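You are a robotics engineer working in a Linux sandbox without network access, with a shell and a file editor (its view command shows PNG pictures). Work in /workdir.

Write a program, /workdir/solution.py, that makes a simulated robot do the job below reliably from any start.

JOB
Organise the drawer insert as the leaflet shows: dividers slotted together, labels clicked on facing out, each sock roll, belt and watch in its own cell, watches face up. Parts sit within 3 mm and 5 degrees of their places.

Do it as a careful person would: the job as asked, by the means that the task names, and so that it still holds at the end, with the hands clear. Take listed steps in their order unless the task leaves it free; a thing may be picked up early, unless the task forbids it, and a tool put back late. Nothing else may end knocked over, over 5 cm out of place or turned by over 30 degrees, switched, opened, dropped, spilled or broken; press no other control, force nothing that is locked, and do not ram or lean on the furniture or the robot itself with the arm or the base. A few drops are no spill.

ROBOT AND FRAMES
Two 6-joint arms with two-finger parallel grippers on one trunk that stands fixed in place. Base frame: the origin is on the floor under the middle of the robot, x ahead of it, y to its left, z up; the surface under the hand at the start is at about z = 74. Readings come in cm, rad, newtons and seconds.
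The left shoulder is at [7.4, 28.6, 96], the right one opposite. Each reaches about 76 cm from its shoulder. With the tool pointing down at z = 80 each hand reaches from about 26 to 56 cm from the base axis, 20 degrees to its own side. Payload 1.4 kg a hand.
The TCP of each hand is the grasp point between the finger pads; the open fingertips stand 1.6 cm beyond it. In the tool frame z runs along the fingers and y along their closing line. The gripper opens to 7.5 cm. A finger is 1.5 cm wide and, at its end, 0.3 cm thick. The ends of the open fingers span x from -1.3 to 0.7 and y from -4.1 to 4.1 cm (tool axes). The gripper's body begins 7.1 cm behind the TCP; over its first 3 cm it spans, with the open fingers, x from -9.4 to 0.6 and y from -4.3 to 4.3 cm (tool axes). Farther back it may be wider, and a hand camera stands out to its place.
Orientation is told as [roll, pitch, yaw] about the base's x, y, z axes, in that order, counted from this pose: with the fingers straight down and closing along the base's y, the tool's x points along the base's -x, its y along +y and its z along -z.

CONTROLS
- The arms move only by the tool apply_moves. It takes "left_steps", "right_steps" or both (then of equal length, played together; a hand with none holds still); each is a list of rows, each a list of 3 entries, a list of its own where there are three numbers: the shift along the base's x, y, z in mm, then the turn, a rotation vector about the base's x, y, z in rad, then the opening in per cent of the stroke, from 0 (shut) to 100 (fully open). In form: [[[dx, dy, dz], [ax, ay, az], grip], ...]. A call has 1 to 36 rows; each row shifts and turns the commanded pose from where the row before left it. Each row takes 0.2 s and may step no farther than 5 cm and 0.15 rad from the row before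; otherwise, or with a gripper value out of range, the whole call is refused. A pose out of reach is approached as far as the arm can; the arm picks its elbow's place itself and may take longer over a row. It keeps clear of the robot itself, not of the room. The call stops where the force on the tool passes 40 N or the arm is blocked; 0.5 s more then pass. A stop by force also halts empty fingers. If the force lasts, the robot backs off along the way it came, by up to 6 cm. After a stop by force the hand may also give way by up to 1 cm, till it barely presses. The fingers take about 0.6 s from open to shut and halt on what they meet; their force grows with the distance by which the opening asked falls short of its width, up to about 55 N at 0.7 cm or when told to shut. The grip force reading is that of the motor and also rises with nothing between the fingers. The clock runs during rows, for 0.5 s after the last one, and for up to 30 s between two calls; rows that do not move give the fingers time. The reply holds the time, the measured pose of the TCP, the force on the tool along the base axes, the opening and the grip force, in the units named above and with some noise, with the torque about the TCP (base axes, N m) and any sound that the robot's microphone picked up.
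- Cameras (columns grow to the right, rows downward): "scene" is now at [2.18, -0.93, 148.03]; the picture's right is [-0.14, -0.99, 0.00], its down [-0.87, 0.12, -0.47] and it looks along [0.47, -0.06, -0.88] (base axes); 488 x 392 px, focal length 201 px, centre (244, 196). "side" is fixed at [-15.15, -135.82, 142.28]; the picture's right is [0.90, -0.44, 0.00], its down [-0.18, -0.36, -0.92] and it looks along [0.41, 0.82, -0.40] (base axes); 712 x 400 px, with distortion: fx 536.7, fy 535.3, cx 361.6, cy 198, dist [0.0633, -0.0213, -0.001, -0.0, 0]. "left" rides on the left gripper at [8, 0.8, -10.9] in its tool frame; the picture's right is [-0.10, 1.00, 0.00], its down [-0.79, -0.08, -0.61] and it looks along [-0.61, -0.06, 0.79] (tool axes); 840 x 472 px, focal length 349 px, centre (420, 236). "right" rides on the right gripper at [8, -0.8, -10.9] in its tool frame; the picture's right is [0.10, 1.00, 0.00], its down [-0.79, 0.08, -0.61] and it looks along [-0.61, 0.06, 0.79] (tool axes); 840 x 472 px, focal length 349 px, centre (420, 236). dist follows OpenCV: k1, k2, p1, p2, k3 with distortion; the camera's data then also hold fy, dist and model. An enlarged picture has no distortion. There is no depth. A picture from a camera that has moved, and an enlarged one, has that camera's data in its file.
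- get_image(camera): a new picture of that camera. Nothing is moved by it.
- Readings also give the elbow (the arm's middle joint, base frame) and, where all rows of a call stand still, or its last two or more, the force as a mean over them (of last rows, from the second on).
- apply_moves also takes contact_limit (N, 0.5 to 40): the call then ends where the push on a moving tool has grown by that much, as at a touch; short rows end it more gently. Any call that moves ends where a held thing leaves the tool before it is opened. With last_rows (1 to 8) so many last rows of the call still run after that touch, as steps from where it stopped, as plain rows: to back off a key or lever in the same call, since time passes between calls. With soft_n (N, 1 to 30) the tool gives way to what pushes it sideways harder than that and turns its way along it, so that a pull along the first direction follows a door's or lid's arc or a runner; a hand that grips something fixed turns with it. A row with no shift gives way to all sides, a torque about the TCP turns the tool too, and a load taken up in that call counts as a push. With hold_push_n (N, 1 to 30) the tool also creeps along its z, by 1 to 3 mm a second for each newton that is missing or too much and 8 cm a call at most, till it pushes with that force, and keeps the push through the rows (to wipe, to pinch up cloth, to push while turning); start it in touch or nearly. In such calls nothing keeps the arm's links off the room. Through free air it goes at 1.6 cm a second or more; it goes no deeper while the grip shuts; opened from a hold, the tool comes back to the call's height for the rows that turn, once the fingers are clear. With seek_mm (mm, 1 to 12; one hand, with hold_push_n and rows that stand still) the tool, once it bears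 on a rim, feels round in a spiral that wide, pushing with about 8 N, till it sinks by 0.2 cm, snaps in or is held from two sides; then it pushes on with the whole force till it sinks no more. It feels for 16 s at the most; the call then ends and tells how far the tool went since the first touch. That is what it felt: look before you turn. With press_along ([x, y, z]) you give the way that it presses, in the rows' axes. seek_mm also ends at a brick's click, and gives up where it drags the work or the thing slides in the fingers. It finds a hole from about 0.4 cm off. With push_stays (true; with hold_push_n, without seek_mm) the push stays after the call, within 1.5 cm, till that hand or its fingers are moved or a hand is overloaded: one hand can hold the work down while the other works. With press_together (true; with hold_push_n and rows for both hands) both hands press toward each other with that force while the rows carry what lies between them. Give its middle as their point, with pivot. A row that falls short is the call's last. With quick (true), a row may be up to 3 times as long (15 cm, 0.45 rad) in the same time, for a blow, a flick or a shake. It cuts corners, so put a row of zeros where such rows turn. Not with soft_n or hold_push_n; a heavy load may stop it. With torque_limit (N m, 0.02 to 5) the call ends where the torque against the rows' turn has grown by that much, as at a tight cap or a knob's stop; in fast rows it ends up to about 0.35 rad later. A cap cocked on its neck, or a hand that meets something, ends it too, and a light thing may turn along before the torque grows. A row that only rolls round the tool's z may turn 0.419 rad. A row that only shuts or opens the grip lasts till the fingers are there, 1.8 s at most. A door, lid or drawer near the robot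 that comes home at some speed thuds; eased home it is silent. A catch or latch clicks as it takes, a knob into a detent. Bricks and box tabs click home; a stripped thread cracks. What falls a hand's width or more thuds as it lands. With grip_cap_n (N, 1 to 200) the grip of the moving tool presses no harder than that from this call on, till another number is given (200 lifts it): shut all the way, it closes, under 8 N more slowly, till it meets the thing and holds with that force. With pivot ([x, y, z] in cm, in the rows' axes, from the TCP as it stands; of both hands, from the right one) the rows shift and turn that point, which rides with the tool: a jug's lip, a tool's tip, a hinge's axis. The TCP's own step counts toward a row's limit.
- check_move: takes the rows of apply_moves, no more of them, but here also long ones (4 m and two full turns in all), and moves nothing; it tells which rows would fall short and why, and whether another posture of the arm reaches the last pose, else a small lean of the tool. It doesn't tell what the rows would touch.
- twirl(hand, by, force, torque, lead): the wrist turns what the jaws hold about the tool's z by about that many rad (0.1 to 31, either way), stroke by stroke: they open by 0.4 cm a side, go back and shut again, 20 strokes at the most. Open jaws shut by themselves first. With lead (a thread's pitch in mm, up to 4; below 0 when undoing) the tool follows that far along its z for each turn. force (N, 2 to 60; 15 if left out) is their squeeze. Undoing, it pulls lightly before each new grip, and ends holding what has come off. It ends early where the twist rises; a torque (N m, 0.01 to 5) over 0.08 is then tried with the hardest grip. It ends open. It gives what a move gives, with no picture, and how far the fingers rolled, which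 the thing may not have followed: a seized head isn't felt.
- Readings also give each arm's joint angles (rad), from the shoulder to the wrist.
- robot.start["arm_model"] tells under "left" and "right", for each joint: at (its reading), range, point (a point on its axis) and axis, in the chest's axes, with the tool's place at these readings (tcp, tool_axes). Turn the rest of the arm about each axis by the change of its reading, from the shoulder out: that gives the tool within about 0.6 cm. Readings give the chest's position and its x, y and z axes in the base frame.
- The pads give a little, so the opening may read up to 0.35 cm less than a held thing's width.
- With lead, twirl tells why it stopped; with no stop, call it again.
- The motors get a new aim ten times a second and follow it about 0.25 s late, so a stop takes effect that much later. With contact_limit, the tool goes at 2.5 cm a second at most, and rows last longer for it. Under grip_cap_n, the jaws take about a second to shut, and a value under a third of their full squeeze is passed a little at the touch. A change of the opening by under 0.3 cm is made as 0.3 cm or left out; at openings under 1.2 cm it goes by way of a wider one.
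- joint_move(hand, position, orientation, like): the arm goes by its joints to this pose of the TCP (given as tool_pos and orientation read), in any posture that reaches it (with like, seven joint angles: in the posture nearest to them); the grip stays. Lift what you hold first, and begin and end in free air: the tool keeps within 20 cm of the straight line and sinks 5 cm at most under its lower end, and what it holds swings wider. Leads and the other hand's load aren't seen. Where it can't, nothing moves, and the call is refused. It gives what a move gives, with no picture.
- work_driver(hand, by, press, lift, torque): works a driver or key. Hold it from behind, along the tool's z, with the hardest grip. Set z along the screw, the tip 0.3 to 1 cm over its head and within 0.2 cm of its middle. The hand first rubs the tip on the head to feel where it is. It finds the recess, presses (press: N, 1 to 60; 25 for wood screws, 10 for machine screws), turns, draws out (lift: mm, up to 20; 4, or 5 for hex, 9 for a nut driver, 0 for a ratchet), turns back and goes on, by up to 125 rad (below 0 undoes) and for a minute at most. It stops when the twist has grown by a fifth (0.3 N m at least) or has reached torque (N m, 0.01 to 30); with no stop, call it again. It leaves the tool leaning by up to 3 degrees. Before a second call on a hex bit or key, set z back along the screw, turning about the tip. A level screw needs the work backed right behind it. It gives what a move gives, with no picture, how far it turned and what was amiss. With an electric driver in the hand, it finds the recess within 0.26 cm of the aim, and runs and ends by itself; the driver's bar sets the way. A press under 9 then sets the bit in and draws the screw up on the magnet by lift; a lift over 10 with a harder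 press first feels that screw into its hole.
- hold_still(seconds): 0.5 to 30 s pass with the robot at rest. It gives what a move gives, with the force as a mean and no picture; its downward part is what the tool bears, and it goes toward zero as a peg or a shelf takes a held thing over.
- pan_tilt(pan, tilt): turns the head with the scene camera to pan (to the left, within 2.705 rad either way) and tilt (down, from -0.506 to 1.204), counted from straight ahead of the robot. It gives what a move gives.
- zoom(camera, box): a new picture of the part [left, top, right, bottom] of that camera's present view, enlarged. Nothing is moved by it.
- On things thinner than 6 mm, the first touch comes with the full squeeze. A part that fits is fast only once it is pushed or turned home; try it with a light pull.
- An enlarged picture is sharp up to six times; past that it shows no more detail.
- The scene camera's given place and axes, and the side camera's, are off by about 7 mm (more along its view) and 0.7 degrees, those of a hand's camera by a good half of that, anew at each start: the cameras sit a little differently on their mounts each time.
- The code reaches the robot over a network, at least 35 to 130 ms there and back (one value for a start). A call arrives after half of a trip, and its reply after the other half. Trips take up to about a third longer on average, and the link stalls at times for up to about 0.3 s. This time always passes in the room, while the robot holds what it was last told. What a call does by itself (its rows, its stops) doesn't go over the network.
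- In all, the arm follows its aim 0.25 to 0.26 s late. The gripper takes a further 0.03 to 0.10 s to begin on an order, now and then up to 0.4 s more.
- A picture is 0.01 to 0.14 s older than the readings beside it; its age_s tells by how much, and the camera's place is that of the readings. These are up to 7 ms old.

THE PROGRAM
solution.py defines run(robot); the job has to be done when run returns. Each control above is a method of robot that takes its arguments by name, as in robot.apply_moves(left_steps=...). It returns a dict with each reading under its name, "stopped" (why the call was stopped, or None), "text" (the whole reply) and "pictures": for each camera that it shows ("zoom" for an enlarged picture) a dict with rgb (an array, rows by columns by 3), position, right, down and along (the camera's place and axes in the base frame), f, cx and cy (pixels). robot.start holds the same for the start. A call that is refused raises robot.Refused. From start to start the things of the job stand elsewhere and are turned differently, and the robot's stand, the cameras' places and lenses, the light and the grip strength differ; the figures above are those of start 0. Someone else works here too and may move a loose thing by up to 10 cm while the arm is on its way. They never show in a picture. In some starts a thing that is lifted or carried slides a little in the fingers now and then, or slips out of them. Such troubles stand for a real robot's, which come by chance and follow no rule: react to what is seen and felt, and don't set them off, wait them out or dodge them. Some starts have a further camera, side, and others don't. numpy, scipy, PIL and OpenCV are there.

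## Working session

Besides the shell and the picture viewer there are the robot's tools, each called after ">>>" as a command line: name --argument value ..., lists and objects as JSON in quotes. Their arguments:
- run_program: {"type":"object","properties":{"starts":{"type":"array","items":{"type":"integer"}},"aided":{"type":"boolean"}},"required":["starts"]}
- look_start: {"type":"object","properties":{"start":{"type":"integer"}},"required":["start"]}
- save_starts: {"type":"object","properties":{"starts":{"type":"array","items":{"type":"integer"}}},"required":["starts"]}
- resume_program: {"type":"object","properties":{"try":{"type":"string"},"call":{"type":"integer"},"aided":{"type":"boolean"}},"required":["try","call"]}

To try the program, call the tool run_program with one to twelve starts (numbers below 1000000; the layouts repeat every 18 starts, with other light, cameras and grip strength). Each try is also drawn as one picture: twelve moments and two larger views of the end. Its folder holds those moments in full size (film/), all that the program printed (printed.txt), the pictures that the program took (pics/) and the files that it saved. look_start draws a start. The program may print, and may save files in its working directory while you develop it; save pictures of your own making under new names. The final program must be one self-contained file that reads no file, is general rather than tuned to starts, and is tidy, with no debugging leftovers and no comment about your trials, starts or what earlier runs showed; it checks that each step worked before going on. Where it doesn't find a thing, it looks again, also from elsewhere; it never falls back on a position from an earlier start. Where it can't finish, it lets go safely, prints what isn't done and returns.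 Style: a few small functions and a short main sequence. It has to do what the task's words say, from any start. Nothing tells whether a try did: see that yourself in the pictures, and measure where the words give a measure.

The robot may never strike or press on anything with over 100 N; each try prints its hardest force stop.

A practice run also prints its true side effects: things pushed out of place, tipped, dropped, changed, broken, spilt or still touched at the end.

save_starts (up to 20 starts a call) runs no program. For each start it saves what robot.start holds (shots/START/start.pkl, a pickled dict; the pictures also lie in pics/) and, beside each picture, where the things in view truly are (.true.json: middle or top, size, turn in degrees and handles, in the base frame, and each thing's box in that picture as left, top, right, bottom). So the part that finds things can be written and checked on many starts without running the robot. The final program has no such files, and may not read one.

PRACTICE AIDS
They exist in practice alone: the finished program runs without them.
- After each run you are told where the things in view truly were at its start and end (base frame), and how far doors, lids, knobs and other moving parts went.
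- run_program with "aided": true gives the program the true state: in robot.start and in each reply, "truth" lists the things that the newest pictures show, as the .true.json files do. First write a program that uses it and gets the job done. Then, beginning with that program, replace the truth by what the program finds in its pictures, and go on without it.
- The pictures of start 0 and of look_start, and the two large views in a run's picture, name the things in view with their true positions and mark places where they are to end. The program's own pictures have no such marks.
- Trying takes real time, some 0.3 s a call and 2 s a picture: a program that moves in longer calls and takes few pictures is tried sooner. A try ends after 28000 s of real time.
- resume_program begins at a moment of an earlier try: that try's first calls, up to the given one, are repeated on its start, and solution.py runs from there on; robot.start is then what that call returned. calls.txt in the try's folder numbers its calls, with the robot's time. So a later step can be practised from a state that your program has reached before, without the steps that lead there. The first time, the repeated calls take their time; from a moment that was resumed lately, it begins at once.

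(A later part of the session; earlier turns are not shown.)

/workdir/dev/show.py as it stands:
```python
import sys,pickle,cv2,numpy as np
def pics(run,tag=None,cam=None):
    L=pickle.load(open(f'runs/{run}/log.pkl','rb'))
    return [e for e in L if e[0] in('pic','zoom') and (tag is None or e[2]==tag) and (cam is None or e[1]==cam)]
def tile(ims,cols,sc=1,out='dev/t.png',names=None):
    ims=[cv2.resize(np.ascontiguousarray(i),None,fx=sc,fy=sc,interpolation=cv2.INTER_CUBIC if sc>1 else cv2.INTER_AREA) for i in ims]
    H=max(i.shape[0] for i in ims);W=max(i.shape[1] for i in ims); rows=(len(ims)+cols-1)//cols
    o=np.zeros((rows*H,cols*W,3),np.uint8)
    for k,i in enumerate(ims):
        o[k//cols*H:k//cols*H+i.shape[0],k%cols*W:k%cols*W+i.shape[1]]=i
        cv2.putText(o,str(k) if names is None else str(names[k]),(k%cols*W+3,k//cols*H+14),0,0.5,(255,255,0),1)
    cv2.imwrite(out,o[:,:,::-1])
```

```bash
cd /workdir && cat src/f_bench.py src/g_carry.py
```

```text
# ---------------------------------------------------------------- the work place

def copies(things):
    return [Thing(t.shape, t.T) for t in things]


def shifted(view, X):
    """Moves a view, with the hand that it sees, by the transform X."""
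    for part in [view] + view.cover:
        part.T = X @ part.T


class Bench:
    """What is known of the work place, and the ways to look at it."""

    def __init__(self, robot, dividers, labels, items):
        self.robot, self.dividers, self.labels, self.items = robot, dividers, labels, items
        self.left, self.right = self.arms = Arm(robot, 'left'), Arm(robot, 'right')
        self.kit, self.unseen, self.limits = Thing(KIT), [UNSEEN], []
        self.head = self.lookout = None

    def things(self, *but):
        """Everything that is known to stand on the table."""
        but += tuple(arm.held for arm in self.arms)
        parts = [p for p in self.dividers + self.labels + self.items if p.T is not None]
        return [t for t in [self.kit] + parts + self.unseen if t not in but]

    def scenery(self, *but):
        return self.things(*but) + self.limits[1:]

    def other(self, arm):
        return self.left if arm is self.right else self.right

    def obstacles(self, arm):
        return self.things() + self.limits + [Thing(GUARD, self.other(arm).T)]

    def fits(self, arm, T, margin):
        """Whether a hand reaches a pose and has room there."""
        return arm.room(T) > 0.06 and clearance(arm.parts(T), self.obstacles(arm), margin) >= margin

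    def travel(self, arm, T, margin=1.5):
        if arm.room(T) < -0.04:
            raise Trouble(f'a pose is out of reach of the {arm.side} arm')
        if arm is self.right:
            self.lookout = None
        arm.swing(arm.calibration.angles(T), self.obstacles(arm), margin)

    def park(self, arm):
        s = 1 if arm is self.left else -1
        goal = angles_for(inv(FEET[arm.side]) @ hand_pose((13, 55 * s, 100), 70 * DEG * s))
        if arm is self.right:
            self.lookout = None
        if abs(goal - arm.q).max() > 0.1:
            arm.swing(goal, self.obstacles(arm) if self.limits else [])

    def make_way(self, arm):
        """Takes the other arm aside; the right one goes where its camera can watch the insert."""
        if arm is self.right:
            self.park(self.left)
        elif not self.lookout:
            poses = [hand_pose((x, -37, 25), yaw * DEG, 42 * DEG) for x, yaw in ((-4, 78), (2, 85), (-8, 70))]
            self.right.grip(0, 1)
            self.travel(self.right, max(poses, key=lambda T: min(self.right.room(T), 0.2)))
            self.lookout = self.look(self.right)

    def picture(self, camera, T):
        """A new view from a camera that is thought to be at this pose, or at a function of its own."""
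        picture = self.robot.get_image(camera=camera)['pictures'][camera]
        view = View(picture, T(camera_pose(picture)))
        view.camera, view.picture = camera, picture
        return view

    def enlarged(self, view, point, breadth):
        """A new and sharper view of so many cm around a point of a view whose camera has not moved."""
        half = view.f * breadth / 2 / norm(point - view.T[:3, 3]) * view.size / view.size[0]
        half = np.clip(half, view.size / 12, view.size / 2.2)
        middle = np.clip(view.pixel(np.array(point, float)), half, view.size - half)
        zoom = self.robot.zoom(camera=view.camera, box=np.r_[middle - half, middle + half].tolist())
        zoom = zoom['pictures']['zoom']
        close = View(zoom, view.T @ inv(camera_pose(view.picture)) @ camera_pose(zoom))
        close.cover = view.cover + [t for arm in self.arms if arm.side != view.camera and self.limits
                                    for t in arm.outline()]
        return close

    def watch(self, point, breadth):
        """Views of a place from the head and, if it is on the lookout, from the right hand."""
        return [self.enlarged(view, point, breadth) for view in (self.head, self.lookout) if view]

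    def find_kit(self):
        """Finds the insert and the rack with the head's camera, and from them the arms' feet."""
        for tilt in (1.0, 0.9, 1.1):
            self.robot.pan_tilt(pan=0.05, tilt=tilt)
            view, kit = self.picture('scene', lambda T: shift(-42, 0, -74.8) @ T), copies(self.things(UNSEEN))
            search(view, kit, [], spread([7, 7, 0.7], [0.7, 0.7, 3]), np.zeros(3), 0.7, 8)
            shifted(view, inv(kit[0].T))
            views = [self.enlarged(view, (0, y, 0), 78) for y in (-30, 0, 30)]
            kit = copies(self.things(UNSEEN))
            share = fit(views, kit, [], spread(0.5, 0.5), np.zeros(3))[0]
            log('kit', share)
            if share > 0.62:
                break
        else:
            raise Trouble('the drawer insert was not found')
        shifted(view, inv(kit[0].T))
        told = camera_pose(view.picture)
        base = frame(rz(gap(told, view.T)[5]), view.T[:3, 3]) @ shift(*-told[:3, 3])
        self.head, self.limits = view, [BEYOND, Thing(PLATFORM, base)]
        for arm in self.arms:
            arm.calibration.foot = base @ FEET[arm.side]
            arm.update(arm.reply)

    def look(self, arm):
        """A view from a hand's camera, placed by the kit; it also refines the arm's calibration."""
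        calibration = arm.calibration
        view = self.picture(arm.side, lambda _: calibration.camera(arm.q, arm.play))
        view.cover, eye = hand_parts(view.T @ inv(calibration.mount), arm.width), view.T[:3, 3]
        rates = calibration.rates(arm.q, arm.play)
        doubt = calibration.doubt(rates)
        blur = norm(pixel_rates(view, apply(view.T, [[0, 0, 28]] * 2), np.eye(2), eye) @ doubt).max()
        marks = [self.kit] + [d for d in self.dividers if d.known and d is not arm.held]
        kit, others = copies(marks), self.scenery(*marks) + self.other(arm).outline() + arm.parts()[4:]
        if blur > 3:
            view.share, info = search(view, kit, others, 1.3 * doubt, eye)
        else:
            view.share, info = fit([view], kit, others, 1.5 * doubt, eye)
        if view.share > (0.55 if blur > 3 else 0.35):
            shifted(view, inv(kit[0].T))
            calibration.learn(arm.q, arm.play, rates, view.T, info)
            arm.update(arm.reply)
        return view

    def calibrate(self, arm):
        """Shows the kit to a hand's camera in varied postures, the first of them well above it."""
        s = 1 if arm is self.left else -1
        stances = [((-2, 4 * s, 20), -25 * s, 15, 0), ((-6, 14 * s, 20), 15 * s, 5, 0),
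                   ((0, 2 * s, 15), -70 * s, 25, 0), ((-4, 8 * s, 14), 30 * s, 20, 15 * s),
                   ((2, 22 * s, 14), -40 * s, 0, -10 * s), ((-9, -4 * s, 13), -95 * s, 20, 0),
                   ((0, 0, 13), 0, 30, 0), ((-4, 16 * s, 12), -80 * s, -10, 0)]
        calibration, pictures = arm.calibration, []
        for p, *turns in stances:
            poses = [hand_pose(p, *np.add(turns, (0, lean, 0)) * DEG) for lean in (0, 10, 20, 30)]
            for T in [T for T in poses if self.fits(arm, T, 3)][:1]:
                self.travel(arm, T, 3)
                pictures.append(self.look(arm).picture)
        calibration.mount, share = find_mount(pictures, calibration.mount, arm.width)
        log('mount', arm.side, share, calibration.mount[:3, 3], len(calibration.sightings))
        if len(calibration.sightings) < 4 or share < 0.7:
            raise Trouble(f'the {arm.side} arm could not be calibrated')
        calibration.solve()
        arm.update(arm.reply)

    def inspect(self, point, count=1, back=7.5):
        """Views of a point from the nearer hand's camera: a steep one first, then from other sides."""
        point = np.array(point, float)
        arm = min(self.arms, key=lambda a: norm(a.calibration.foot[:3, 3] - point) - 12 * (a is self.left))
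        self.make_way(arm)
        if arm.opening < 7.5:
            arm.grip(7.5, 1)
        poses = [hand_pose(point, yaw * DEG, pitch * DEG) @ shift(z=-back)
                 for yaw in range(-150, 151, 15) for pitch in (-20, -10, 0, 10, 20, 32, 45)]
        poses = [T for T in poses if arm.room(T) > 0.1]
        eyes = np.array([(T @ arm.calibration.mount)[:3, 3] - point for T in poses]).reshape(-1, 3)
        eyes /= norm(eyes)[:, None]
        merit = eyes[:, 2] - [0.05 * abs(arm.calibration.angles(T) - arm.q).max() for T in poses]
        apart, views = np.full(len(poses), 0.6), []
        for _ in range(count):
            for k in np.argsort(-merit - 1.5 * apart):
                sight = point + np.outer(np.arange(3.5, back + 10, 0.3), eyes[k])
                if (self.fits(arm, poses[k], 1.5)
                        and all(t.distance(sight).min() > 0.3 for t in [self.kit] + self.limits)):
                    self.travel(arm, poses[k])
                    views.append(self.look(arm))
                    apart = np.minimum(apart, norm(eyes - eyes[k]))
                    break
        return [self.balance(view) for view in views]

    def balance(self, view):
        return balance(view, self.scenery(*self.labels, *self.items, UNSEEN))

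    def from_above(self, *points):
        """The head's views of these places, with both arms out of its way."""
        for arm in self.arms:
            self.park(arm)
        return [self.balance(self.enlarged(self.head, point, 60)) for point in points]
# ---------------------------------------------------------------- picking up and putting down

Grasp = namedtuple('Grasp', 'T width cost')     # the hand's pose on a part, and the width it holds
Spot = namedtuple('Spot', 'put rest way')       # where a part is let go, where it then rests, and how
LAST_RESORT = 2.0                               # the cost of a grasp that is only taken at need


class Part(Thing):
    """A thing that has to be brought to its place; its kind tells how it is found, held and checked."""
    squeeze, hover = 200, 4.5

    def __init__(self, name, shape, place, T=None):
        super().__init__(shape, T, name)
        self.place, self.known, self.done = place, T is not None, False
        self.breadth = 1.6 * norm(np.ptp(shape.corners, axis=0))

    def slack(self, T):
        """How much wider than it the fingers open to take it from a pose."""
        return 1.0

    def stops(self, bench):
        return []


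def grasp_at(centre, R, depth, width, cost=0.0):
    """A grasp whose fingertips go this deep past a centre."""
    return Grasp(frame(R, centre) @ shift(0.13, 0, depth - 1.52), width, cost)


def reach_ease(arm, hand):
    """How easily an arm reaches a pose and the way up from it, up to 1; below 0: not safely."""
    if hand[2, 2] > -0.35 or arm.room(hand) < 0:
        return -9.0
    return min(1.0, (min(arm.room(hand), arm.room(raised(hand, 6))) - 0.08) / 0.25)


def space_ease(hand, opening, obstacles):
    """How much room a hand has at a pose, up to 1; below 0: too little."""
    *fingers, body = hand_parts(hand, opening)
    return min(1.0, (clearance(fingers, obstacles, 0.3) - 0.09) / 0.06,
               (clearance(hand_parts(raised(hand, 0.4), opening)[:2], obstacles, 0.6) - 0.12) / 0.4,
               clearance([body, Thing(WRIST_PARTS, hand)], obstacles, 1.6) - 0.6)


def strain(hand):
    """A cost for leaning, and a high one where that lays the hand's camera flat."""
    return 0.5 * np.arccos(-hand[2, 2].clip(-1, 1)) ** 2 + 2 * (hand[2, 0] < -0.75)


def plan_move(bench, part):
    """The arm, grasp and spot that begin the shortest series of regrasps to the part's place."""
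    obstacles, grasps, memory = bench.things(part) + bench.limits, part.grasps(), {}

    def recall(function, hand, key, *args):
        entry = function, (hand.round(2) + 0.0).tobytes(), key
        if entry not in memory:
            memory[entry] = function(*args)
        return memory[entry]

    def moves(T, level, least):
        """The worth of each way from a pose to the spots of a level, given with their onward worth."""
        for arm, grasp in itertools.product(bench.arms, [g for g in grasps if g.cost < LAST_RESORT or least < 0]):
            for spot, onward in level:
                ends = (T @ grasp.T, grasp.width + part.slack(T)), (spot.put @ grasp.T, grasp.width + 0.4)
                ease = recall(reach_ease, ends[0][0], arm, arm, ends[0][0])
                if ease <= least:
                    break
                ease = min(ease, recall(reach_ease, ends[1][0], arm, arm, ends[1][0]))
                for hand, opening in ends:
                    if ease > least:
                        ease = min(ease, recall(space_ease, hand, opening, hand, opening, obstacles))
                if ease > least:
                    yield onward + ease - grasp.cost - sum(strain(hand) for hand, _ in ends), arm, grasp, spot

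    for least in (0.0, -0.3):
        level, rest = [(goal, goal.rest[2, 3] - goal.put[2, 3]) for goal in part.goals()], part.stops(bench)
        while level:
            best = max(moves(part.T, level, least), key=lambda move: move[0], default=None)
            if best:
                return best[1:]
            worth = [[move[0] for move in moves(stop.rest, level, least + 0.1)] for stop in rest]
            level = [(stop, max(w)) for stop, w in zip(rest, worth) if w]
            rest = [stop for stop, w in zip(rest, worth) if not w]
    return None, None, None


def pick_up(bench, arm, part, grasp):
    """Takes a part and lifts it, once it has been seen in its place from right above."""
    bench.make_way(arm)
    arm.grip(grasp.width + part.slack(part.T), 1)
    bench.travel(arm, raised(part.T @ grasp.T, 6))
    part.confirm(bench, arm)
    hand = part.T @ grasp.T
    arm.settle(raised(hand, 2.5), 0.2)
    arm.settle(hand, 0.12)
    arm.grip(0, 1, grip_cap_n=part.squeeze)
    log('  picked', bench.robot.n, 'width', arm.width, 'of', grasp.width, 'force', arm.reply[arm.side + '_grasp_force'], gap(hand, arm.T)[:3])
    if not 0.5 * grasp.width < arm.width < grasp.width + 0.9:
        raise Trouble('the fingers did not catch it')
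    x = gap(inv(grasp.T), inv(arm.T) @ part.T)
    part.T, arm.span = arm.T @ nudge(inv(grasp.T), x * [1, 0, 1, 0, 1, 0]), grasp.width
    arm.take(part)
    arm.back_off()


def measure(part, views, others, near, far, centre):
    """Fits a part to views within the near doubt; or within the far one, where that is clearly better."""
    results = []
    for afar in (0, 1, 1):
        trial = Thing(part.shape, part.T)
        if afar:
            match(views, [trial], others, far, centre)
        results.append((fit(views, [trial], others, near, centre)[0] - 0.1 * afar, trial.T))
        if results[0][0] > 0.8:
            break
    log('  measure', part.name, *[(round(float(s), 2), gap(part.T, T)[:3], (gap(part.T, T)[3:] / DEG).round(1)) for s, T in results[:1] + sorted(results[1:], key=lambda r: -r[0])[:1]])
    share, part.T = max(results, key=lambda r: r[0])
    for v in views: keep(None, 'measure', v, [part])
    return share


def check_hold(bench, arm):
    """Measures where a held part sits between the fingers, in which it may have slid."""
    part, axes = arm.held, arm.T[:3, :3]
    views = [bench.look(arm)] + bench.watch(part.middle(), part.breadth)
    turn = 25 / part.breadth
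    measure(part, views, bench.scenery(), spread([0.12, 0.04, 0.12], [0.2 * turn, turn, 0.2 * turn], axes),
            spread([0.5, 0.02, 0.5], [0.1, min(5 * turn, 12), 0.1], axes), arm.T[:3, 3])
    arm.take(part)


def set_down(arm, place):
    arm.settle(shift(z=2) @ place @ inv(arm.hold), 0.2)
    arm.slide(place @ inv(arm.hold), 0.7, False)
    arm.settle(place @ inv(arm.hold), 0.15, tries=2)
    log('  set down', gap(place, arm.held.T)[:3], gap(place, arm.held.T)[3:] / DEG)
    if arm.held.T[2, 3] > place[2, 3] + 0.5:
        raise Trouble('it has caught on something')
    arm.let_go(0.5)


def deliver(bench, arm, spot, tries=4):
    """Brings the held part to a spot and leaves it there."""
    part = arm.held
    try:
        bench.travel(arm, shift(z=part.hover) @ spot.put @ inv(arm.hold))
        check_hold(bench, arm)
        spot.way(arm, spot.put)
        part.T = spot.rest
    except Trouble as trouble:
        if not arm.held or tries == 1:
            raise
        print(f'{part.name}: {trouble}; trying again')
        arm.back_off(max(1.0, spot.put[2, 3] + part.hover - part.T[2, 3]))
        deliver(bench, arm, spot, tries - 1)


def recover(bench, arm, origin):
    """Frees a hand after a mishap; what it still holds goes back to where it came from."""
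    for step in (lambda: arm.held and arm.back_off(),
                 lambda: arm.held and deliver(bench, arm, Spot(origin, origin, set_down), 1),
                 lambda: arm.let_go(), lambda: arm.astray and arm.back_off(2)):
        with contextlib.suppress(Trouble):
            step()


def bring(bench, part, mishaps=4):
    """Brings a part to its place, by way of stops where one grasp will not do. Tells if it is there."""
    for _ in range(mishaps + 8):
        arm = None
        try:
            if not part.known:
                part.locate(bench)
                part.known = True
            if part.done or not mishaps:
                break
            origin = part.T
            arm, grasp, spot = plan_move(bench, part)
            if not arm:
                log('NO PLAN', part.name, part.T)
                break
            log('MOVE', part.name, bench.robot.n, arm.side, grasp.width, 'from', part.T[:3, 3], describe(part.T @ grasp.T), 'to', spot.put[:3, 3], describe(spot.put @ grasp.T), spot.way.__name__, 't', arm.reply['time'])
            pick_up(bench, arm, part, grasp)
            deliver(bench, arm, spot)
            part.review(bench, arm)
        except Trouble as trouble:
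            print(f'{part.name}: {trouble}')
            log('TROUBLE', bench.robot.n, part.name, trouble)
            part.known, mishaps = False, mishaps - 1
            for hand in bench.arms:
                if hand is arm or hand.astray:
                    recover(bench, hand, origin if arm else None)
            if mishaps < 0:
                break
    return part.done
```

```bash
cd /workdir && cat src/h_dividers.py src/i_labels.py src/j_items.py src/z_main.py; cat dev/trace.py dev/build.sh dev/x6.py
```

```text
# ---------------------------------------------------------------- dividers

def slot_divider(arm, place):
    """Dips one end under the rim, finds the wall with it, levels out and slides down the slots."""
    half = arm.held.shape.high[0, 0]
    ends = apply(arm.hold, [(-half, 0, -2), (half, 0, -2)])

    def pose(along, height, tilt=0.0):
        corner = shift(half + along, 0, height - FLOOR_Z - 2) @ frame(ry(tilt))
        return place @ corner @ shift(-half, 0, 2) @ inv(arm.hold)

    tilt = 0.75 / half
    arm.settle(pose(-0.7, 7, tilt), 0.25, ends)
    arm.settle(pose(-0.7, 5.3, tilt), 0.2, ends)
    arm.slide(pose(0.4, 5.4, tilt), 0.4, False)
    arm.slide(pose(0.4, 5.4), 0.4, False)
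    arm.settle(pose(0, 5.3), 0.13, ends)
    for height in (4.2, 3.2, 2.0, FLOOR_Z):
        arm.slide(pose(0, height), 0.4, False)
        if apply(arm.T, ends)[:, 2].max() > height + 0.45:
            log('  jam', height, apply(inv(place) @ arm.T, ends).ravel() + [half, 0, 2.8, -half, 0, 2.8])
            arm.relax()
            raise Trouble('it does not go down its slots')
    arm.bear(pose(0, FLOOR_Z), (0, 0, -8), arm.T[:3, 3])
    arm.relax()
    log('  slotted', apply(inv(place) @ arm.T, ends).ravel() + [half, 0, 2.8, -half, 0, 2.8])
    arm.let_go()


class Divider(Part):
    hover = 7.0

    def slack(self, T):
        return 2.0

    def grasps(self):
        return [grasp_at((x, 0, 0.7), hand_pose(0, 0, lean * DEG)[:3, :3], 0.5, 0.4,
                         0.1 * abs(x) + 0.01 * abs(lean - 11))
                for lean in (0, 10, 17, 24, 30, 36)
                for x in ((-1.8, 1.8, -5.5) if self.shape is LONG else (0, -1.5, -6.5))]

    def goals(self):
        return [Spot(self.place, self.place, slot_divider)]

    def measure(self, bench, views, slide):
        axes = self.T[:3, :3]
        return measure(self, views, bench.scenery(self), spread([0.1, 0.05, 0.1], [0.1, 0.4, 0.15], axes),
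                       spread([slide, 0.02, 0.6], [0.1, 2, 0.1], axes), self.T[:3, 3])

    def locate(self, bench):
        views = bench.from_above(self.middle()) + bench.inspect(self.middle(), 2, 14)
        if self.measure(bench, views, 3) < 0.45:
            raise Trouble('it was not found')
        self.done = self.seated()

    def confirm(self, bench, arm):
        if self.measure(bench, [bench.look(arm)] + bench.watch(self.middle(), self.breadth), 1) < 0.4:
            raise Trouble('it is not where it was')

    def seated(self):
        return abs(apply(self.T, self.shape.corners) - apply(self.place, self.shape.corners)).max() < 0.3

    def review(self, bench, arm):
        share = self.measure(bench, [bench.look(arm)] + bench.watch(self.middle(), self.breadth), 0.02)
        self.done = share > 0.4 and self.seated()
        if not self.done:
            raise Trouble('it is not seated')
        self.T = self.place


def make_dividers():
    places = [frame(rz(-90 * DEG), (x, 0, FLOOR_Z + 2)) for x in LONG_X]
    places += [shift(0, y, FLOOR_Z + 2) for y in SHORT_Y]
    names = 'back long', 'front long', 'right short', 'middle short', 'left short'
    return [Divider(name + ' divider', LONG if 'long' in name else SHORT, place, shift(2, y, 2))
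            for name, place, y in zip(names, places, RACK_Y)]
# ---------------------------------------------------------------- labels

def straddle(arm, place):
    """Lowers a label's long leg beside the wall, leans it on the wall and slides the label down."""
    tips = apply(arm.hold, box((-0.7,), (-2.2, 2.2), (-2,)))
    for x, z in ((-0.35, 2.3), (-0.35, 0.7)):
        arm.settle(place @ shift(x, 0, z) @ inv(arm.hold), 0.13, tips)
    for x, z in ((0.2, 0.7), (0.1, 0)):
        arm.slide(place @ shift(x, 0, z) @ inv(arm.hold), 0.3, False)
    log('  straddle', gap(place, arm.held.T)[:3], gap(place, arm.held.T)[3:] / DEG)
    if arm.held.T[2, 3] > place[2, 3] + 0.3:
        arm.slide(place @ shift(0.1, 0, -0.15) @ inv(arm.hold), 0.3, False)
    if arm.held.T[2, 3] > place[2, 3] + 0.3:
        raise Trouble('it does not go over the wall')


def hang_label(arm, place):
    straddle(arm, place)
    arm.let_go()


def click_label(arm, place):
    """Presses a label onto the wall, harder and harder, till it is heard to snap home."""
    label, arm.heard = arm.held, ''
    straddle(arm, shift(z=0.7) @ place)
    for force in (5, 11, 17, 23, 29):
        arm.bear(place @ inv(arm.hold), (0, 0, -force), place[:3, 3])
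        log('  press', force, gap(place, arm.held.T)[:3], gap(place, arm.held.T)[3:] / DEG, arm.reply[arm.side + '_wrist_force'], arm.heard)
        label.done = 'snap' in arm.heard or 'click' in arm.heard
        if label.done:
            break
    arm.relax()
    if not label.done:
        raise Trouble('it does not click on')
    arm.let_go()


class Label(Part):
    def grasps(self):
        """From all round it: by its ends, by its legs, and from its web to its short leg."""
        grasps = []
        for angle, flip in itertools.product(np.arange(48) * 7.5 * DEG, (0, np.pi)):
            R = ry(angle) @ rz(flip)
            grasps.append(grasp_at((0, 0, 0.2 if R[2, 2] < 0.2 else -0.4), R, 0.4, 4.4))
            for y in (0, -1.1, 1.1):
                if abs(R[2, 2]) > 0.7:
                    grasps.append(grasp_at((0, y, -0.3), rz(90 * DEG) @ R, 0.4, 1.68, 0.3 * abs(y)))
                if R[2, 2] < -0.7:
                    grasps.append(grasp_at((0.4, y, -0.3), ry(90 * DEG) @ rz(90 * DEG) @ R, 0.6, 1.6,
                                           0.7 + 0.3 * abs(y)))
        return grasps

    def goals(self):
        return [Spot(self.place, self.place, click_label)]

    def stops(self, bench):
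        """It can hang on the insert's left wall, or be laid or tipped over on the empty rack."""
        stops = [Spot(shift(z=0.7) @ T, T, hang_label)
                 for T in (frame(rz(90 * DEG), (x, 15.5, RIM_Z)) for x in (-8.3, 0, 8.3))]
        others = [t for t in bench.things(self) if t is not bench.kit]
        middle = max([(2, 28, 1), (2, 23, 1), (2, 33, 1)],
                     key=lambda p: min(t.distance([p], 5)[0] for t in others))
        for yaw, (turn, tilt) in itertools.product(np.arange(8) * 45, ((90, 0), (90, 25), (180, 0), (180, 30))):
            poses = [frame(rz(yaw * DEG) @ ry(-angle * DEG), middle) for angle in (turn + tilt, turn)]
            put, rest = [shift(z=-apply(T, self.shape.corners)[:, 2].min()) @ T for T in poses]
            stops.append(Spot(shift(z=0.05) @ put, rest, set_down))
        return stops

    def leads(self, bench):
        """Places where it may be: where it was, then where its colour shows in ever more views."""
        if self.T is not None:
            yield self.middle()
        surveys = [lambda: bench.from_above((2, 36, 1), (0, 0, 3))]
        places = [(-11, 38, 1), (2, 40, 1), (15, 39, 1), (0, 26, 1), (-6, 0, 3), (8, 0, 3), (-15, 12, 1), (-15, -12, 1)]
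        if self.T is not None:
            places.sort(key=lambda p: norm(p - self.middle()))
        tried = []
        for survey in surveys + [functools.partial(bench.inspect, p, 1, 14) for p in places]:
            blobs = [blob for view in survey() for blob in label_blobs(view, self.name)]
            log('  leads', self.name, [(round(b[0]), b[1][:2].round()) for b in blobs])
            for _, point, _ in sorted(blobs, key=lambda blob: -blob[0])[:2]:
                if -19 < point[0] < 25 and -16 < point[1] < 56 and all(norm(point - p) > 2 for p in tried):
                    tried.append(point)
                    yield point

    def locate(self, bench):
        for point in self.leads(bench):
            views = bench.inspect(point, 3)
            T, share = fit_label(views, self.name, point, bench.scenery(self), self.T)
            for v in views: keep(None, self.name, v, [Thing(self.shape, T, self.name)] if share else [])
            log('  located', self.name, round(share, 2), share and (T[:3, 3], T[:3, 0], T[:3, 2]))
            if share > 0.5:
                self.T = T
                return
        raise Trouble('it was not found')

    def confirm(self, bench, arm):
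        trial, view = Thing(self.shape, self.T, self.name), bench.look(arm)
        share = fit([view], [trial], bench.scenery(self), spread(0.08, 1.5))[0]
        log('  confirm', round(share, 2), gap(self.T, trial.T)[:3], gap(self.T, trial.T)[3:] / DEG); keep(None, 'confirm', view, [trial])
        if share < 0.45:
            raise Trouble('it is not where it was')
        self.T = trial.T

    def review(self, bench, arm):
        self.known = self.done


def make_labels():
    return [Label(name, shape, shift(-12.5, y, RIM_Z)) for name, (shape, y) in LABELS.items()]
# ---------------------------------------------------------------- socks, belts and watches

class Item(Part):
    squeeze, hover = 20, 6.5
    ROUND, ACROSS, ENDS = np.arange(0, 360, 15), (90, 270), (0, 180)
    # for each kind: the yaws of a hold, its width, and its heights with their costs
    HOLDS = {'sock': [(ACROSS, 4.9, {2.7: 0, 3.3: 0.4}), (ENDS, 5.6, {2.9: 0.1, 3.6: 0.4, 4.1: 0.8})],
             'belt': [(ROUND, 5.7, {2.1: 0, 2.6: 0.4})],
             'watch': [(ACROSS, 4.45, {2.2: 0, 2.8: 0.4}), (ENDS, 5.25, {2.3: 0.2, 2.9: 0.6}),
                       (ROUND, 3.6, {4.6: LAST_RESORT})]}

    def slack(self, T):
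        return 0.6 if T[2, 3] > FLOOR_Z / 2 else 1.2

    def turns(self):
        """The yaws in which it looks the same."""
        return np.array(self.ROUND if 'belt' in self.name else self.ENDS) * DEG

    def grasps(self):
        return [grasp_at((0, 0, height), hand_pose(0, yaw * DEG, lean * DEG)[:3, :3], 0.7, width, cost)
                for yaws, width, heights in self.HOLDS[self.name.split()[1]]
                for height, cost in heights.items() for yaw in yaws
                for lean in (-25, -12, 0, 10, 20, 28, 35, 41, 46)]

    def spots(self, place, turns, drops):
        return [Spot(shift(z=drop) @ place @ frame(rz(yaw)), place @ frame(rz(yaw)), set_down)
                for yaw in turns for drop in drops]

    def goals(self):
        return self.spots(self.place, self.turns(), (0.15, 0.6, 1.1))

    def stops(self, bench):
        """It can wait in an empty cell near the middle, or on a free part of the mat."""
        turns, others = np.arange(4) * 90 * DEG, [t for t in bench.things(self) if t is not bench.kit]
        cells = [item.place for item in bench.items if item is not self and not item.done
                 and abs(item.place[1, 3]) < 5 and item.place[0, 3] < 5]
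        spots = np.insert(mesh(np.arange(-10, 13, 2), np.arange(-38, -21, 2)), 2, 2, axis=1)
        room = np.min([t.distance(spots, 5) for t in others], 0) - 0.02 * spots[:, 0]
        mat = [shift(*spots[room.argmax(), :2])] if room.max() > 4 else []
        return [spot for place in cells + mat for spot in self.spots(place, turns, (0.15,))]

    def refine(self, bench, views, reach):
        """Measures it near where it is thought to be, by its colours and then by its edges."""
        T, score = refine_item(views, self.name, self.T[:2, 3], reach)
        trial = Thing(self.shape, min((T @ frame(rz(yaw)) for yaw in self.turns()),
                                      key=lambda U: norm(gap(U, self.T)[3:])), self.name)
        rocking = len(set(ground(apply(T, 0.6 * self.shape.corners)))) > 1
        doubt = spread([0.15, 0.15, 0.3], [7, 7, 4]) if rocking else spread([0.15, 0.15, 0.03], [0.5, 0.5, 4])
        rough = trial.T
        share = fit(views, [trial], bench.scenery(self), doubt, trial.middle())[0]
        log('  refine', self.name, round(score, 1), round(share, 2), gap(self.T, rough)[[0, 1, 5]] * [1, 1, 57], gap(self.T, trial.T) * [1, 1, 1, 57, 57, 57], 'at', trial.T[:3, 3])
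        for v in views: keep(None, 'refine', v, [trial])
        if score < 0:
            raise Trouble('it is not where it was')
        self.T = trial.T

    def locate(self, bench):
        survey_items(bench, [item for item in bench.items if not item.known])
        if not self.known:
            raise Trouble('it was not found')
        self.done = self.in_cell()

    def confirm(self, bench, arm):
        self.refine(bench, [bench.balance(bench.look(arm))], 1.2)

    def in_cell(self):
        return abs(gap(self.T, self.place)[:2]).max() < 1.4

    def review(self, bench, arm):
        self.confirm(bench, arm)
        self.done = self.in_cell()


def survey_items(bench, items):
    """Looks for these items from the head and from a hand above the table's right part."""
    views = bench.from_above((2, -35, 2), (0, 0, 2))
    for point in ((-8, -26, 3), (-8, -44, 3), (5, -44, 3), (15, -44, 3), (15, -24, 3), (5, -26, 3)):
        views += bench.inspect(point, 1, 14)
    for v in views: keep(None, 'items', v)
    xy = mesh(np.arange(-17, 23, 1.25), np.arange(-55, 13, 1.25))
    xy = xy[(xy[:, 1] < -18) | (xy[:, 0] > 15) & (xy[:, 1] < -10)]
    xy = np.vstack([xy] + [item.place[:2, 3] for item in bench.items if items != bench.items])
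    for item in bench.items:
        if item not in items:
            xy = xy[norm(xy - item.T[:2, 3]) > 4]
    found, bench.unseen = find_items(views, [item.name for item in items], xy), []
    for item in items:
        item.T, score = found.get(item.name, (None, -9))
        log('  found', item.name, round(score, 1), item.T is not None and (item.T[:3, 3], round(np.arctan2(item.T[1, 0], item.T[0, 0]) / DEG)))
        item.known = score > -0.5


def make_items():
    return [Item(name, shape, shift(*cell, FLOOR_Z)) for name, (shape, cell) in ITEMS.items()]
# ---------------------------------------------------------------- the job

def prepare(bench):
    for arm in bench.arms:
        bench.park(arm)
    bench.find_kit()
    bench.calibrate(bench.right)
    bench.park(bench.right)
    bench.calibrate(bench.left)


def do_step(bench, parts):
    """One step of the leaflet; a part that gives trouble is tried again after the others."""
    for attempt in range(3):
        for part in [part for part in parts if not part.done]:
            part.known = part.known and not attempt
            bring(bench, part)
            checkpoint(bench, part.name.replace(' ', '_'))
    if not all(part.done for part in parts):
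        raise Trouble('a step could not be finished')


def run(robot):
    dividers, labels, items = make_dividers(), make_labels(), make_items()
    bench = Bench(robot, dividers, labels, items)
    try:
        prepare(bench)
        for parts in (dividers[:2], dividers[2:], labels, items[:6], items[6:]):
            do_step(bench, parts)
    except (Trouble, robot.Refused) as trouble:
        print(f'Stopping: {trouble}')
    for arm in bench.arms:
        with contextlib.suppress(Trouble, robot.Refused):
            bench.park(arm)
    missing = [part.name for part in dividers + labels + items if not part.done]
    print('Not done: ' + ', '.join(missing) if missing else 'The drawer insert is organised.')


# ---- dev only
import pickle, time, traceback, io
np.set_printoptions(precision=2, suppress=True, linewidth=170)
LOGF = open('log.txt', 'w')
_print = print
def log(*a): _print(*a, file=LOGF, flush=True)
def print(*a): _print(*a); log('PRINT', SPY[0].n, *a)
def describe(T):
    R = T[:3, :3]; return '[yaw %.0f lean %.0f]' % (np.arctan2(-R[0, 1], R[1, 1]) / DEG, np.sign(-R[2, 0]) * np.arccos(min(1, -R[2, 2])) / DEG)
SPY = []
class Spy:
    def __init__(s, robot): s._r, s.start, s.Refused, s.n, s.calls = robot, robot.start, robot.Refused, 0, []; SPY.append(s)
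    def __getattr__(s, name):
        f = getattr(s._r, name)
        def g(**kw):
            r = f(**kw); s.n += 1
            extra = [str(v)[:200] for k, v in r.items() if ('reach' in k or k in ('stopped', 'heard')) and v]
            if extra: log('#', s.n, name, extra)
            s.calls.append((s.n, name, kw, {k: v for k, v in r.items() if k != 'pictures'}))
            return r
        return g
VIEWS = []
def keep(b, tag, view, things=None):
    if not hasattr(view, 'jpg'): view.jpg = cv2.imencode('.jpg', view.image.clip(0, 255).astype(np.uint8), [1, 90])[1]
    VIEWS.append((SPY[0].n, tag, view.T.copy(), view.f, view.centre, view.jpg, [(t.name, t.T.copy()) for t in (things or [])],
                  [(t.T.copy(), [c for c, _ in t.shape.solids]) for t in view.cover]))
_look = Bench.look
def look(s, arm, *a, **k):
    T = arm.T; t = time.process_time(); v = _look(s, arm, *a, **k)
    log('look', s.robot.n, arm.side, 'share %.2f' % v.share, 'at', arm.T[:3, 3], 'moved', gap(T, arm.T)[:3], gap(T, arm.T)[3:] / DEG, 't %.1f' % (time.process_time() - t))
    keep(s, 'look', v, s.things(s.kit, UNSEEN)); return v
Bench.look = look
class _P(pickle.Pickler):
    def persistent_id(s, o):
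        if isinstance(o, Spy): return ('R',)
        if isinstance(o, type) and globals().get(o.__name__) is o: return ('G', o.__name__)
        if isinstance(o, (Shape, Thing)):
            for k, v in globals().items():
                if v is o and k.isupper(): return ('G', k)
                if isinstance(v, dict) and k.isupper():
                    for kk, vv in v.items():
                        if vv[0] is o: return ('D', k, kk)
        if isinstance(o, np.ndarray) and o.size > 100000: return ('N',)
def checkpoint(b, name):
    for a in b.arms: a.reply = {k: v for k, v in a.reply.items() if k != 'pictures'}
    f = io.BytesIO(); _P(f).dump(b)
    open('ck_%d_%s.pkl' % (b.robot.n, name), 'wb').write(f.getvalue()); log('checkpoint', name, b.robot.n); dump(b.robot)
def restore(robot, path):
    class U(pickle.Unpickler):
        def persistent_load(s, p): return robot if p[0] == 'R' else None if p[0] == 'N' else globals()[p[1]] if p[0] == 'G' else globals()[p[1]][p[2]][0]
    robot.n = int(path.split('/')[-1].split('_')[1])
    return U(open(path, 'rb')).load()
def dump(spy): pickle.dump(spy.calls, open('calls.pkl', 'wb')); pickle.dump(VIEWS, open('views.pkl', 'wb'))
def traced(body):
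    def run(robot):
        spy = Spy(robot)
        try: body(spy)
        except Exception: _print(traceback.format_exc()[-1000:]); log(traceback.format_exc())
        dump(spy)
    return run
#!/bin/bash
# usage: dev/build.sh experiment.py
cd /workdir
( for f in src/[a-z]_*.py; do cat $f; echo; echo; done; [ -n "$1" ] && cat dev/trace.py "$@" ) > solution.py
python -c "import ast;ast.parse(open('solution.py').read())"
run = traced(run)
```

```bash
cd /workdir && ls dev runs | head -150; cat dev/k11.py; echo ------; cat dev/k13.py; echo -----; cat dev/ck.py; echo ----; cat dev/lib.py
```

```text
dev:
S_023_start22_right.pkl
base0.py
build.sh
c1.py
c2.py
c3.py
cal22.pkl
cal8.py
ck.py
e1.py
e2.py
e3.py
e4.py
e5.py
env.py
fit8.pkl
fit8b.pkl
fit8c.pkl
g.pkl
g1.py
g2.py
g3.py
g4.py
g5.py
g6.py
g7.py
i1.py
i2.py
items3.pkl
items3b.pkl
k.pkl
k1.py
k10.py
k11.py
k12.py
k13.py
k2.py
k3.py
k4.py
k5.py
k6.py
k7.py
k8.py
k9.py
kin.py
lab.py
labT.pkl
labfit.py
lg.sh
lib.py
m0.png
m1.png
m1.py
m10.py
m11.py
m2.png
m2.py
m3.py
m4.py
m5.py
m6.py
m7.py
m8.py
m9.py
mock.py
models0.py
mont.py
s1.py
s2.py
s3.py
s4.py
s5.py
s6.py
s7.py
sceneT.pkl
sceneT8.pkl
sceneX.pkl
scn.py
show.py
t.png
t1.py
t2.png
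tile.py
trace.py
truth.py
v1.py
v2.py
v3.py
v4.py
v5.py
v8.pkl
vis.py
vis2.py
x1.py
x2.py
x3.py
x4.py
x5.py
x6.py
x7.py
x8.py
x9.py
z8.pkl

runs:
002_start5
003_start5
004_start0
004_start1
004_start2
004_start3
004_start4
004_start5
004_start6
004_start7
004_start8
005_start10
005_start11
005_start12
005_start13
005_start14
005_start15
005_start16
005_start17
005_start9
006_start8
007_start8
008_start8
009_start8
010_start8
011_start8
012_start3
013_start3
014_start3
015_start18
015_start30
016_start18
017_start18
018_start18
019_start18
020_start33
021_start18
022_start18
022_start29
022_start33
023_start18
023_start21
023_start22
023_start25
exec(open('/workdir/dev/ck.py').read())
import glob
run,side=sys.argv[1:3]
b=load_ck(sorted(glob.glob(f'runs/{run}/ck_*'))[0]); a=getattr(b,side); c=a.calibration
S=[s for s in pickle.load(open(f'dev/S_{run}_{side}.pkl','rb')) if s[5]>0.45]
W=[]
for s in S:
    w,V=np.linalg.eigh((s[4]+s[4].T)/2); W.append((V*np.sqrt(w.clip(0))).T)
def jac(q):
    T,P,A=chain(q); return np.vstack([np.cross(A,T[:3,3]-P).T,A.T])
def cam(kind,x,q,play):
    p=c.SIGMA*x[:30]; e=x[30:]; sh=np.zeros(3)
    true=q+p[:6]+p[18:24]*weight_torques(q)+p[24:]*play; foot=p[6:12].copy()
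    if kind!='const': foot[:3]*=0.3
    C=2*e[:3]
    if kind=='fade': sh=C*np.interp(q[2],[.8,.95,1.1,1.3,1.6,2.2],np.r_[1+.3*e[3:7],1,1+.3*e[7]])
    if kind in('dls','dls0'):
        J=jac(true if kind=='dls' else q); w=np.r_[1,1,1,[30*np.exp(e[4])]*3]; J=J*w[:,None]; true=true+J.T@np.linalg.solve(J@J.T+(4*np.exp(e[3]))**2*np.eye(6),np.r_[C,0,0,0])
    if kind=='back':
        t=true.copy()
        for _ in range(8):
            J=jac(t); w=np.r_[1,1,1,[30*np.exp(e[4])]*3]; J=J*w[:,None]; t=0.3*t+0.7*(true+J.T@np.linalg.solve(J@J.T+(2*np.exp(e[3]))**2*np.eye(6),np.r_[C,0,0,0]))
        true=t
    if kind.startswith('cap'):
        J=jac(true if 't' in kind else q); d=np.linalg.solve(J,np.r_[C,0,0,0]); size=norm(d) if '2' in kind else abs(d).max()
        f=min(1,0.17*np.exp(e[3]*.5)*(1.4 if '2' in kind else 1)/size)
        if 's' in kind: sh=C*f
        else: true=true+f*d
    if kind=='gear': true=true+(q-[0,.6,1.3,1.1,0,0])*0.03*e[2:8]; foot[:3]/=0.3
    H=nudge(c.foot,foot)@shift(*sh)@chain(true)[0]@shift(*p[12:15])
    return H@nudge(np.eye(4),np.r_[0,0,0,p[15:18]])@c.mount
for kind in sys.argv[3:]:
    def res(x): return np.concatenate([w@gap(cam(kind,x,s[0],s[1]),s[3]) for s,w in zip(S,W)]+[x])
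    x0=np.r_[c.x,np.zeros(8)]
    if kind not in('const','gear'): x0[30:33]=(c.SIGMA*c.x)[6:9]/2; x0[6:9]=0
    r=least_squares(res,x0,loss='soft_l1',f_scale=3,max_nfev=30); p=c.SIGMA*r.x[:30]
    chi=(r.fun[:6*len(S)].reshape(-1,6)**2).sum(1)
    print(kind,len(S),'cost %.0f'%r.cost,'zero',p[:6]/DEG,'foot',p[6:9],p[9:12]/DEG,'e',r.x[30:],'chi med %.1f'%np.median(chi))
    for k in np.argsort(-chi)[:3]:
        m=gap(cam(kind,r.x,*S[k][:2]),S[k][3]); print('    ',S[k][2],'%.0f'%chi[k],S[k][0],m[:3],m[3:]/DEG)
------
exec(open('/workdir/dev/ck.py').read())
import glob
for d in sorted(glob.glob('runs/0[12]*')):
    P=sorted(glob.glob(d+'/ck_*'),key=lambda p:int(p.split('/')[-1].split('_')[1]))
    if not P: continue
    try: b=load_ck(P[min(len(P)-1,8)])
    except Exception as e: print(d,e); continue
    C=pickle.load(open(d+'/calls.pkl','rb'))
    for a in b.arms:
        c=a.calibration; p=c.SIGMA*c.x; q=np.array([0,.5,1.4,np.pi-1.9,0,0])
        print(d[5:],a.side[0],len(c.sightings),'zero',(p[:6]/DEG).round(1),'foot',p[6:9].round(1),'-err',(chain(q)[0]-chain(q+p[:6])[0])[:3,3].round(1))
-----
exec(open('/workdir/dev/mock.py').read())
import io
def load_ck(path):
    class U(pickle.Unpickler):
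        def persistent_load(s,p): return None if p[0] in 'RN' else globals()[p[1]] if p[0]=='G' else globals()[p[1]][p[2]][0]
    return U(open(path,'rb')).load()
----
import sys,pickle,glob,json,time,os
os.chdir('/workdir'); sys.path.insert(0,'/workdir/dev')
for _f in sorted(glob.glob('/workdir/src/[a-y]_*.py')): exec(compile(open(_f).read(),_f,'exec'))
from show import pics,tile
from scipy.optimize import least_squares
np.set_printoptions(precision=2,suppress=True,linewidth=170)
def load_pic(path):
    p=json.load(open(path+'.json')); p['rgb']=cv2.imread(path+'.png')[:,:,::-1].copy(); return p
def overlay(view,movers,others=[],sc=1,col=(255,0,0),im=None,gamma=0.75):
    if im is None: im=cv2.resize((255*(view.image/255)**gamma).astype(np.uint8),None,fx=sc,fy=sc,interpolation=cv2.INTER_CUBIC)
    P=expected_edges(view,movers,others,3000)[0]
    for u in (view.pixel(P)+0.5)*sc-0.5: cv2.circle(im,tuple(int(x) for x in np.round(u*16)),11,col,-1,cv2.LINE_AA,4)
    return im
def render(view,things,k=2):
    W,H=view.size//k; uv=np.stack(np.meshgrid(np.arange(W),np.arange(H)),-1).reshape(-1,2)*float(k)
    return (np.exp(cast(view,things,uv)[1])-12).clip(0,255).reshape(H,W,3).astype(np.uint8)
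def views(run,want=lambda n,tag:True):
    out=[]
    for n,tag,T,f,c,jpg,things,*cov in pickle.load(open(glob.glob(f'runs/{run}*')[0]+'/views.pkl','rb')):
        if not want(n,tag): continue
        v=View(dict(f=f,cx=c[0]+.5,cy=c[1]+.5,rgb=np.zeros((4,4,3))),T); v.image=cv2.imdecode(jpg,1).astype(np.float32); v.size=np.array(v.image.shape[1::-1]); v.n,v.tag,v.things=n,tag,things; v.cover=[Thing(cshape(sol),U) for U,sol in cov[0]] if cov else []; out.append(v)
    return out
def rack(): return [Thing(KIT)]+[Thing(LONG if y<26 else SHORT,shift(2,y,2)) for y in RACK_Y]
def found(v,movers,others=[],sc=1):
    im=cv2.resize((255*(v.image/255)**0.8).astype(np.uint8),None,fx=sc,fy=sc,interpolation=cv2.INTER_CUBIC)
    P,N,C=expected_edges(v,movers,others,2000)
    if len(P)>1:
        e,cl=measure_edges(v,P,N,C,2); ok=cl*(abs(((e-v.pixel(P))*N).sum(1))<1.2)
        for u,o in zip((v.pixel(P)+.5)*sc-.5,ok): cv2.circle(im,tuple(int(x) for x in np.round(u*16)),18,(int(255*(1-o)),int(200*o),0),-1,cv2.LINE_AA,4)
    return im

_CS={}
def cshape(sol):
    k=np.vstack(sol).tobytes()
    if k not in _CS: _CS[k]=Shape([(c,BLACK) for c in sol],50)
    return _CS[k]
def shape_of(n): return LABELS[n][0] if n in LABELS else ITEMS[n][0] if n in ITEMS else LONG if 'long' in n else SHORT
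def things_of(v): return [Thing(shape_of(n),T,n) for n,T in v.things]
def log(*a): pass
def keep(*a): pass
```

```bash
cd /workdir && sed -i "s#runs/0\[12\]\*#runs/02[23]*#; s#'/ck_\*'#'/ck_[0-9]*'#" dev/k13.py && python dev/k13.py 2>&1 | tail -30; cat dev/k9.py; cat dev/mock.py | head -60
```

```text
022_start18 l 8 zero [ 0.3  0.6 -0.  -1.8  0.2 -0.2] foot [-1.2 -0.9  0.4] -err [-0.8 -0.2  0.4]
022_start18 r 8 zero [-0.4 -0.4  0.1  4.1  2.1 -1.9] foot [ 1.6 -1.1 -0.1] -err [ 1.7 -0.5 -0.6]
022_start29 l 8 zero [ 1.  -0.4 -0.  -1.5 -2.9 -2.9] foot [-1.7 -0.1 -0.2] -err [-0.7 -0.  -0.1]
022_start29 r 7 zero [ 0.7  0.3 -0.3 -0.4 -1.9 -0.1] foot [-0.8  0.1 -0.3] -err [-0.3  0.1  0.1]
022_start33 l 8 zero [ 0.1  0.2  0.1  0.7  1.5 -1.3] foot [ 0.6 -0.3 -0.7] -err [ 0.3 -0.6  0.1]
022_start33 r 7 zero [-0.3  0.7 -1.4  3.2  2.4  0.5] foot [ 1.5 -0.2 -1. ] -err [ 0.8 -0.5 -0.4]
023_start18 l 8 zero [ 0.3  0.5  0.2 -1.8  0.1 -0.2] foot [-1.1 -1.   0.4] -err [-0.7 -0.3  0.5]
023_start18 r 8 zero [-0.4 -0.2 -0.1  4.1  2.  -1.9] foot [ 1.6 -1.1 -0.1] -err [ 1.7 -0.5 -0.5]
023_start21 l 53 zero [ 0.8  0.1 -0.2  4.5 -2.1 -8.1] foot [ 2.  -0.4 -1.6] -err [ 1.7 -0.4 -0.4]
023_start21 r 39 zero [-0.6  0.3  0.1  1.5 -1.  -5.6] foot [ 0.9 -0.3 -1.1] -err [0.7 0.2 0.1]
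023_start22 l 61 zero [-0.1  0.4  0.3  1.7  2.2 -1. ] foot [ 0.2 -0.2 -0.4] -err [ 0.9 -0.6  0.2]
023_start22 r 18 zero [-0.1  0.1 -0.9 -6.6  0.2 -1.4] foot [-3.1  0.  -0.4] -err [-3.2 -0.1  0. ]
023_start25 l 8 zero [ 0.4  0.6 -0.7  1.4  0.9  1.6] foot [ 0.4 -0.  -0.6] -err [ 0.3 -0.4 -0. ]
023_start25 r 8 zero [ 0.6 -0.4  0.9 -1.5 -1.3  1.7] foot [ 0.   0.4 -0.5] -err [-0.2  0.2  0.2]
023_start29 l 71 zero [ 0.7 -0.1 -0.3 -1.7 -2.9 -2.9] foot [-1.7 -0.1  0.1] -err [-0.9  0.2 -0.1]
023_start29 r 11 zero [ 0.8  0.8 -0.6 -0.2 -1.9 -0.2] foot [-0.9 -0.  -0.2] -err [-0.3  0.   0.2]
023_start33 l 182 zero [ 0.1  0.2  0.2  0.3  1.3 -1.3] foot [ 0.6 -0.4 -0.4] -err [ 0.2 -0.5  0.2]
023_start33 r 16 zero [-0.3  0.3 -0.9  2.7  2.6  0.4] foot [ 1.7 -0.4 -0.9] -err [ 0.7 -0.5 -0.4]
exec(open('/workdir/dev/ck.py').read()); exec(open('/workdir/dev/s4.py').read().split('if __na'+'me__')[0])
run,side,lay=sys.argv[1],sys.argv[2],int(sys.argv[3])
N=[int(l.split()[1]) for l in open(f'runs/{run}/log.txt') if l.startswith('look') and l.split()[2]==side]
C=pickle.load(open(f'runs/{run}/calls.pkl','rb')); Q={}; q=None; play=np.zeros(6)
for n,name,kw,r in C:
    if name=='apply_moves' and side+'_steps' in kw:
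        p=angles_for(inv(FEET[side])@read_pose(r,side)); play=play if q is None else np.clip(play+(p-q)/(0.15*DEG),-1,1); q=p
    Q[n]=q,play
sel=[]
for n in N:
    if not any(abs(Q[n][0]-Q[m][0]).max()<0.04 for m in sel): sel.append(n)
S=[]
for v in views(run,lambda n,tag:tag=='look' and n in sel):
    th=things_of(v) if 0 else [Thing(shape_of(n),T,n) for n,T in v.things]
    have={t.name:t for t in th}; marks=[Thing(KIT)]+[t for t in th if 'divider' in t.name]
    marks+=[t for t in true_items(lay) if t.name not in have or norm(have[t.name].T[:2,3]-t.T[:2,3])<2.5 and have[t.name].T[2,3]<1]
    others=[t for t in th if t.name not in [m.name for m in marks]]
    eye=v.T[:3,3].copy(); T0=v.T
    sh,info=search(v,marks,others,spread(0.3,0.7),eye,0.9,3); shifted(v,inv(marks[0].T))
    marks=[Thing(t.shape,inv(marks[0].T)@t.T) for t in marks]; sh,info=fit([v],marks,others,spread(0.3,0.7),eye); shifted(v,inv(marks[0].T))
    g=gap(T0,v.T); print(v.n,'%.2f'%sh,Q[v.n][0],g[:3],g[3:]/DEG)
    S.append((*Q[v.n],v.n,v.T,np.linalg.solve(np.eye(6)+info@Calibration.NOISE@Calibration.NOISE.T,info),sh))
pickle.dump(S,open(f'dev/S_{run}_{side}.pkl','wb'))
exec(open('/workdir/dev/lib.py').read())
def log(*a): pass
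def keep(*a): pass
LAY={0:(35.5,-4),1:(45.9,-4),2:(40.5,1),3:(40.5,6),4:(40.5,6),5:(45.5,11),6:(39.9,1.9),7:(45.5,-4),8:(35.5,6),9:(40.5,6),10:(40.5,1),11:(45.5,6),12:(50.4,-3.5),13:(45.5,11),14:(45.5,6),15:(50.5,6),16:(40.5,11),17:(45.5,-4)}
def mock(lay,seated=True):
    class R: start=pickle.load(open('shots/0/start.pkl','rb'))
    b=Bench(R,make_dividers(),make_labels(),make_items()); base=inv(shift(*LAY[lay],74.8)); b.limits=[BEYOND,Thing(PLATFORM,base)]
    for a in b.arms: a.calibration.foot=base@FEET[a.side]; a.update(a.reply)
    if seated:
        for d in b.dividers: d.T=d.place
    return b
def desc(T):
    R=T[:3,:3]; return 'yaw %.0f lean %.0f'%(np.arctan2(-R[0,1],R[1,1])/DEG,np.sign(-R[2,0])*np.arccos(min(1,-R[2,2]))/DEG)
def chain_plan(b,P):
    out=[]; t=time.time()
    for _ in range(6):
        arm,g,spot=plan_move(b,P)
        if not arm: out.append('FAIL'); break
        out.append('%s w%.1f c%.1f [%s e%.1f/%.1f] -> %s(%.0f,%.0f)[%s e%.1f/%.1f]'%(arm.side[0],g.width,g.cost,desc(P.T@g.T),reach_ease(arm,P.T@g.T),space_ease(P.T@g.T,g.width+P.slack(P.T),b.things(P)),spot.way.__name__[:4],*spot.put[:2,3],desc(spot.put@g.T),reach_ease(arm,spot.put@g.T),space_ease(spot.put@g.T,g.width+.4,b.things(P)))); P.T=spot.rest
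        if norm(gap(P.T,P.place)[:3])<0.1: P.done=True; break
    return '%.0fs '%(time.time()-t)+' | '.join(out)
```

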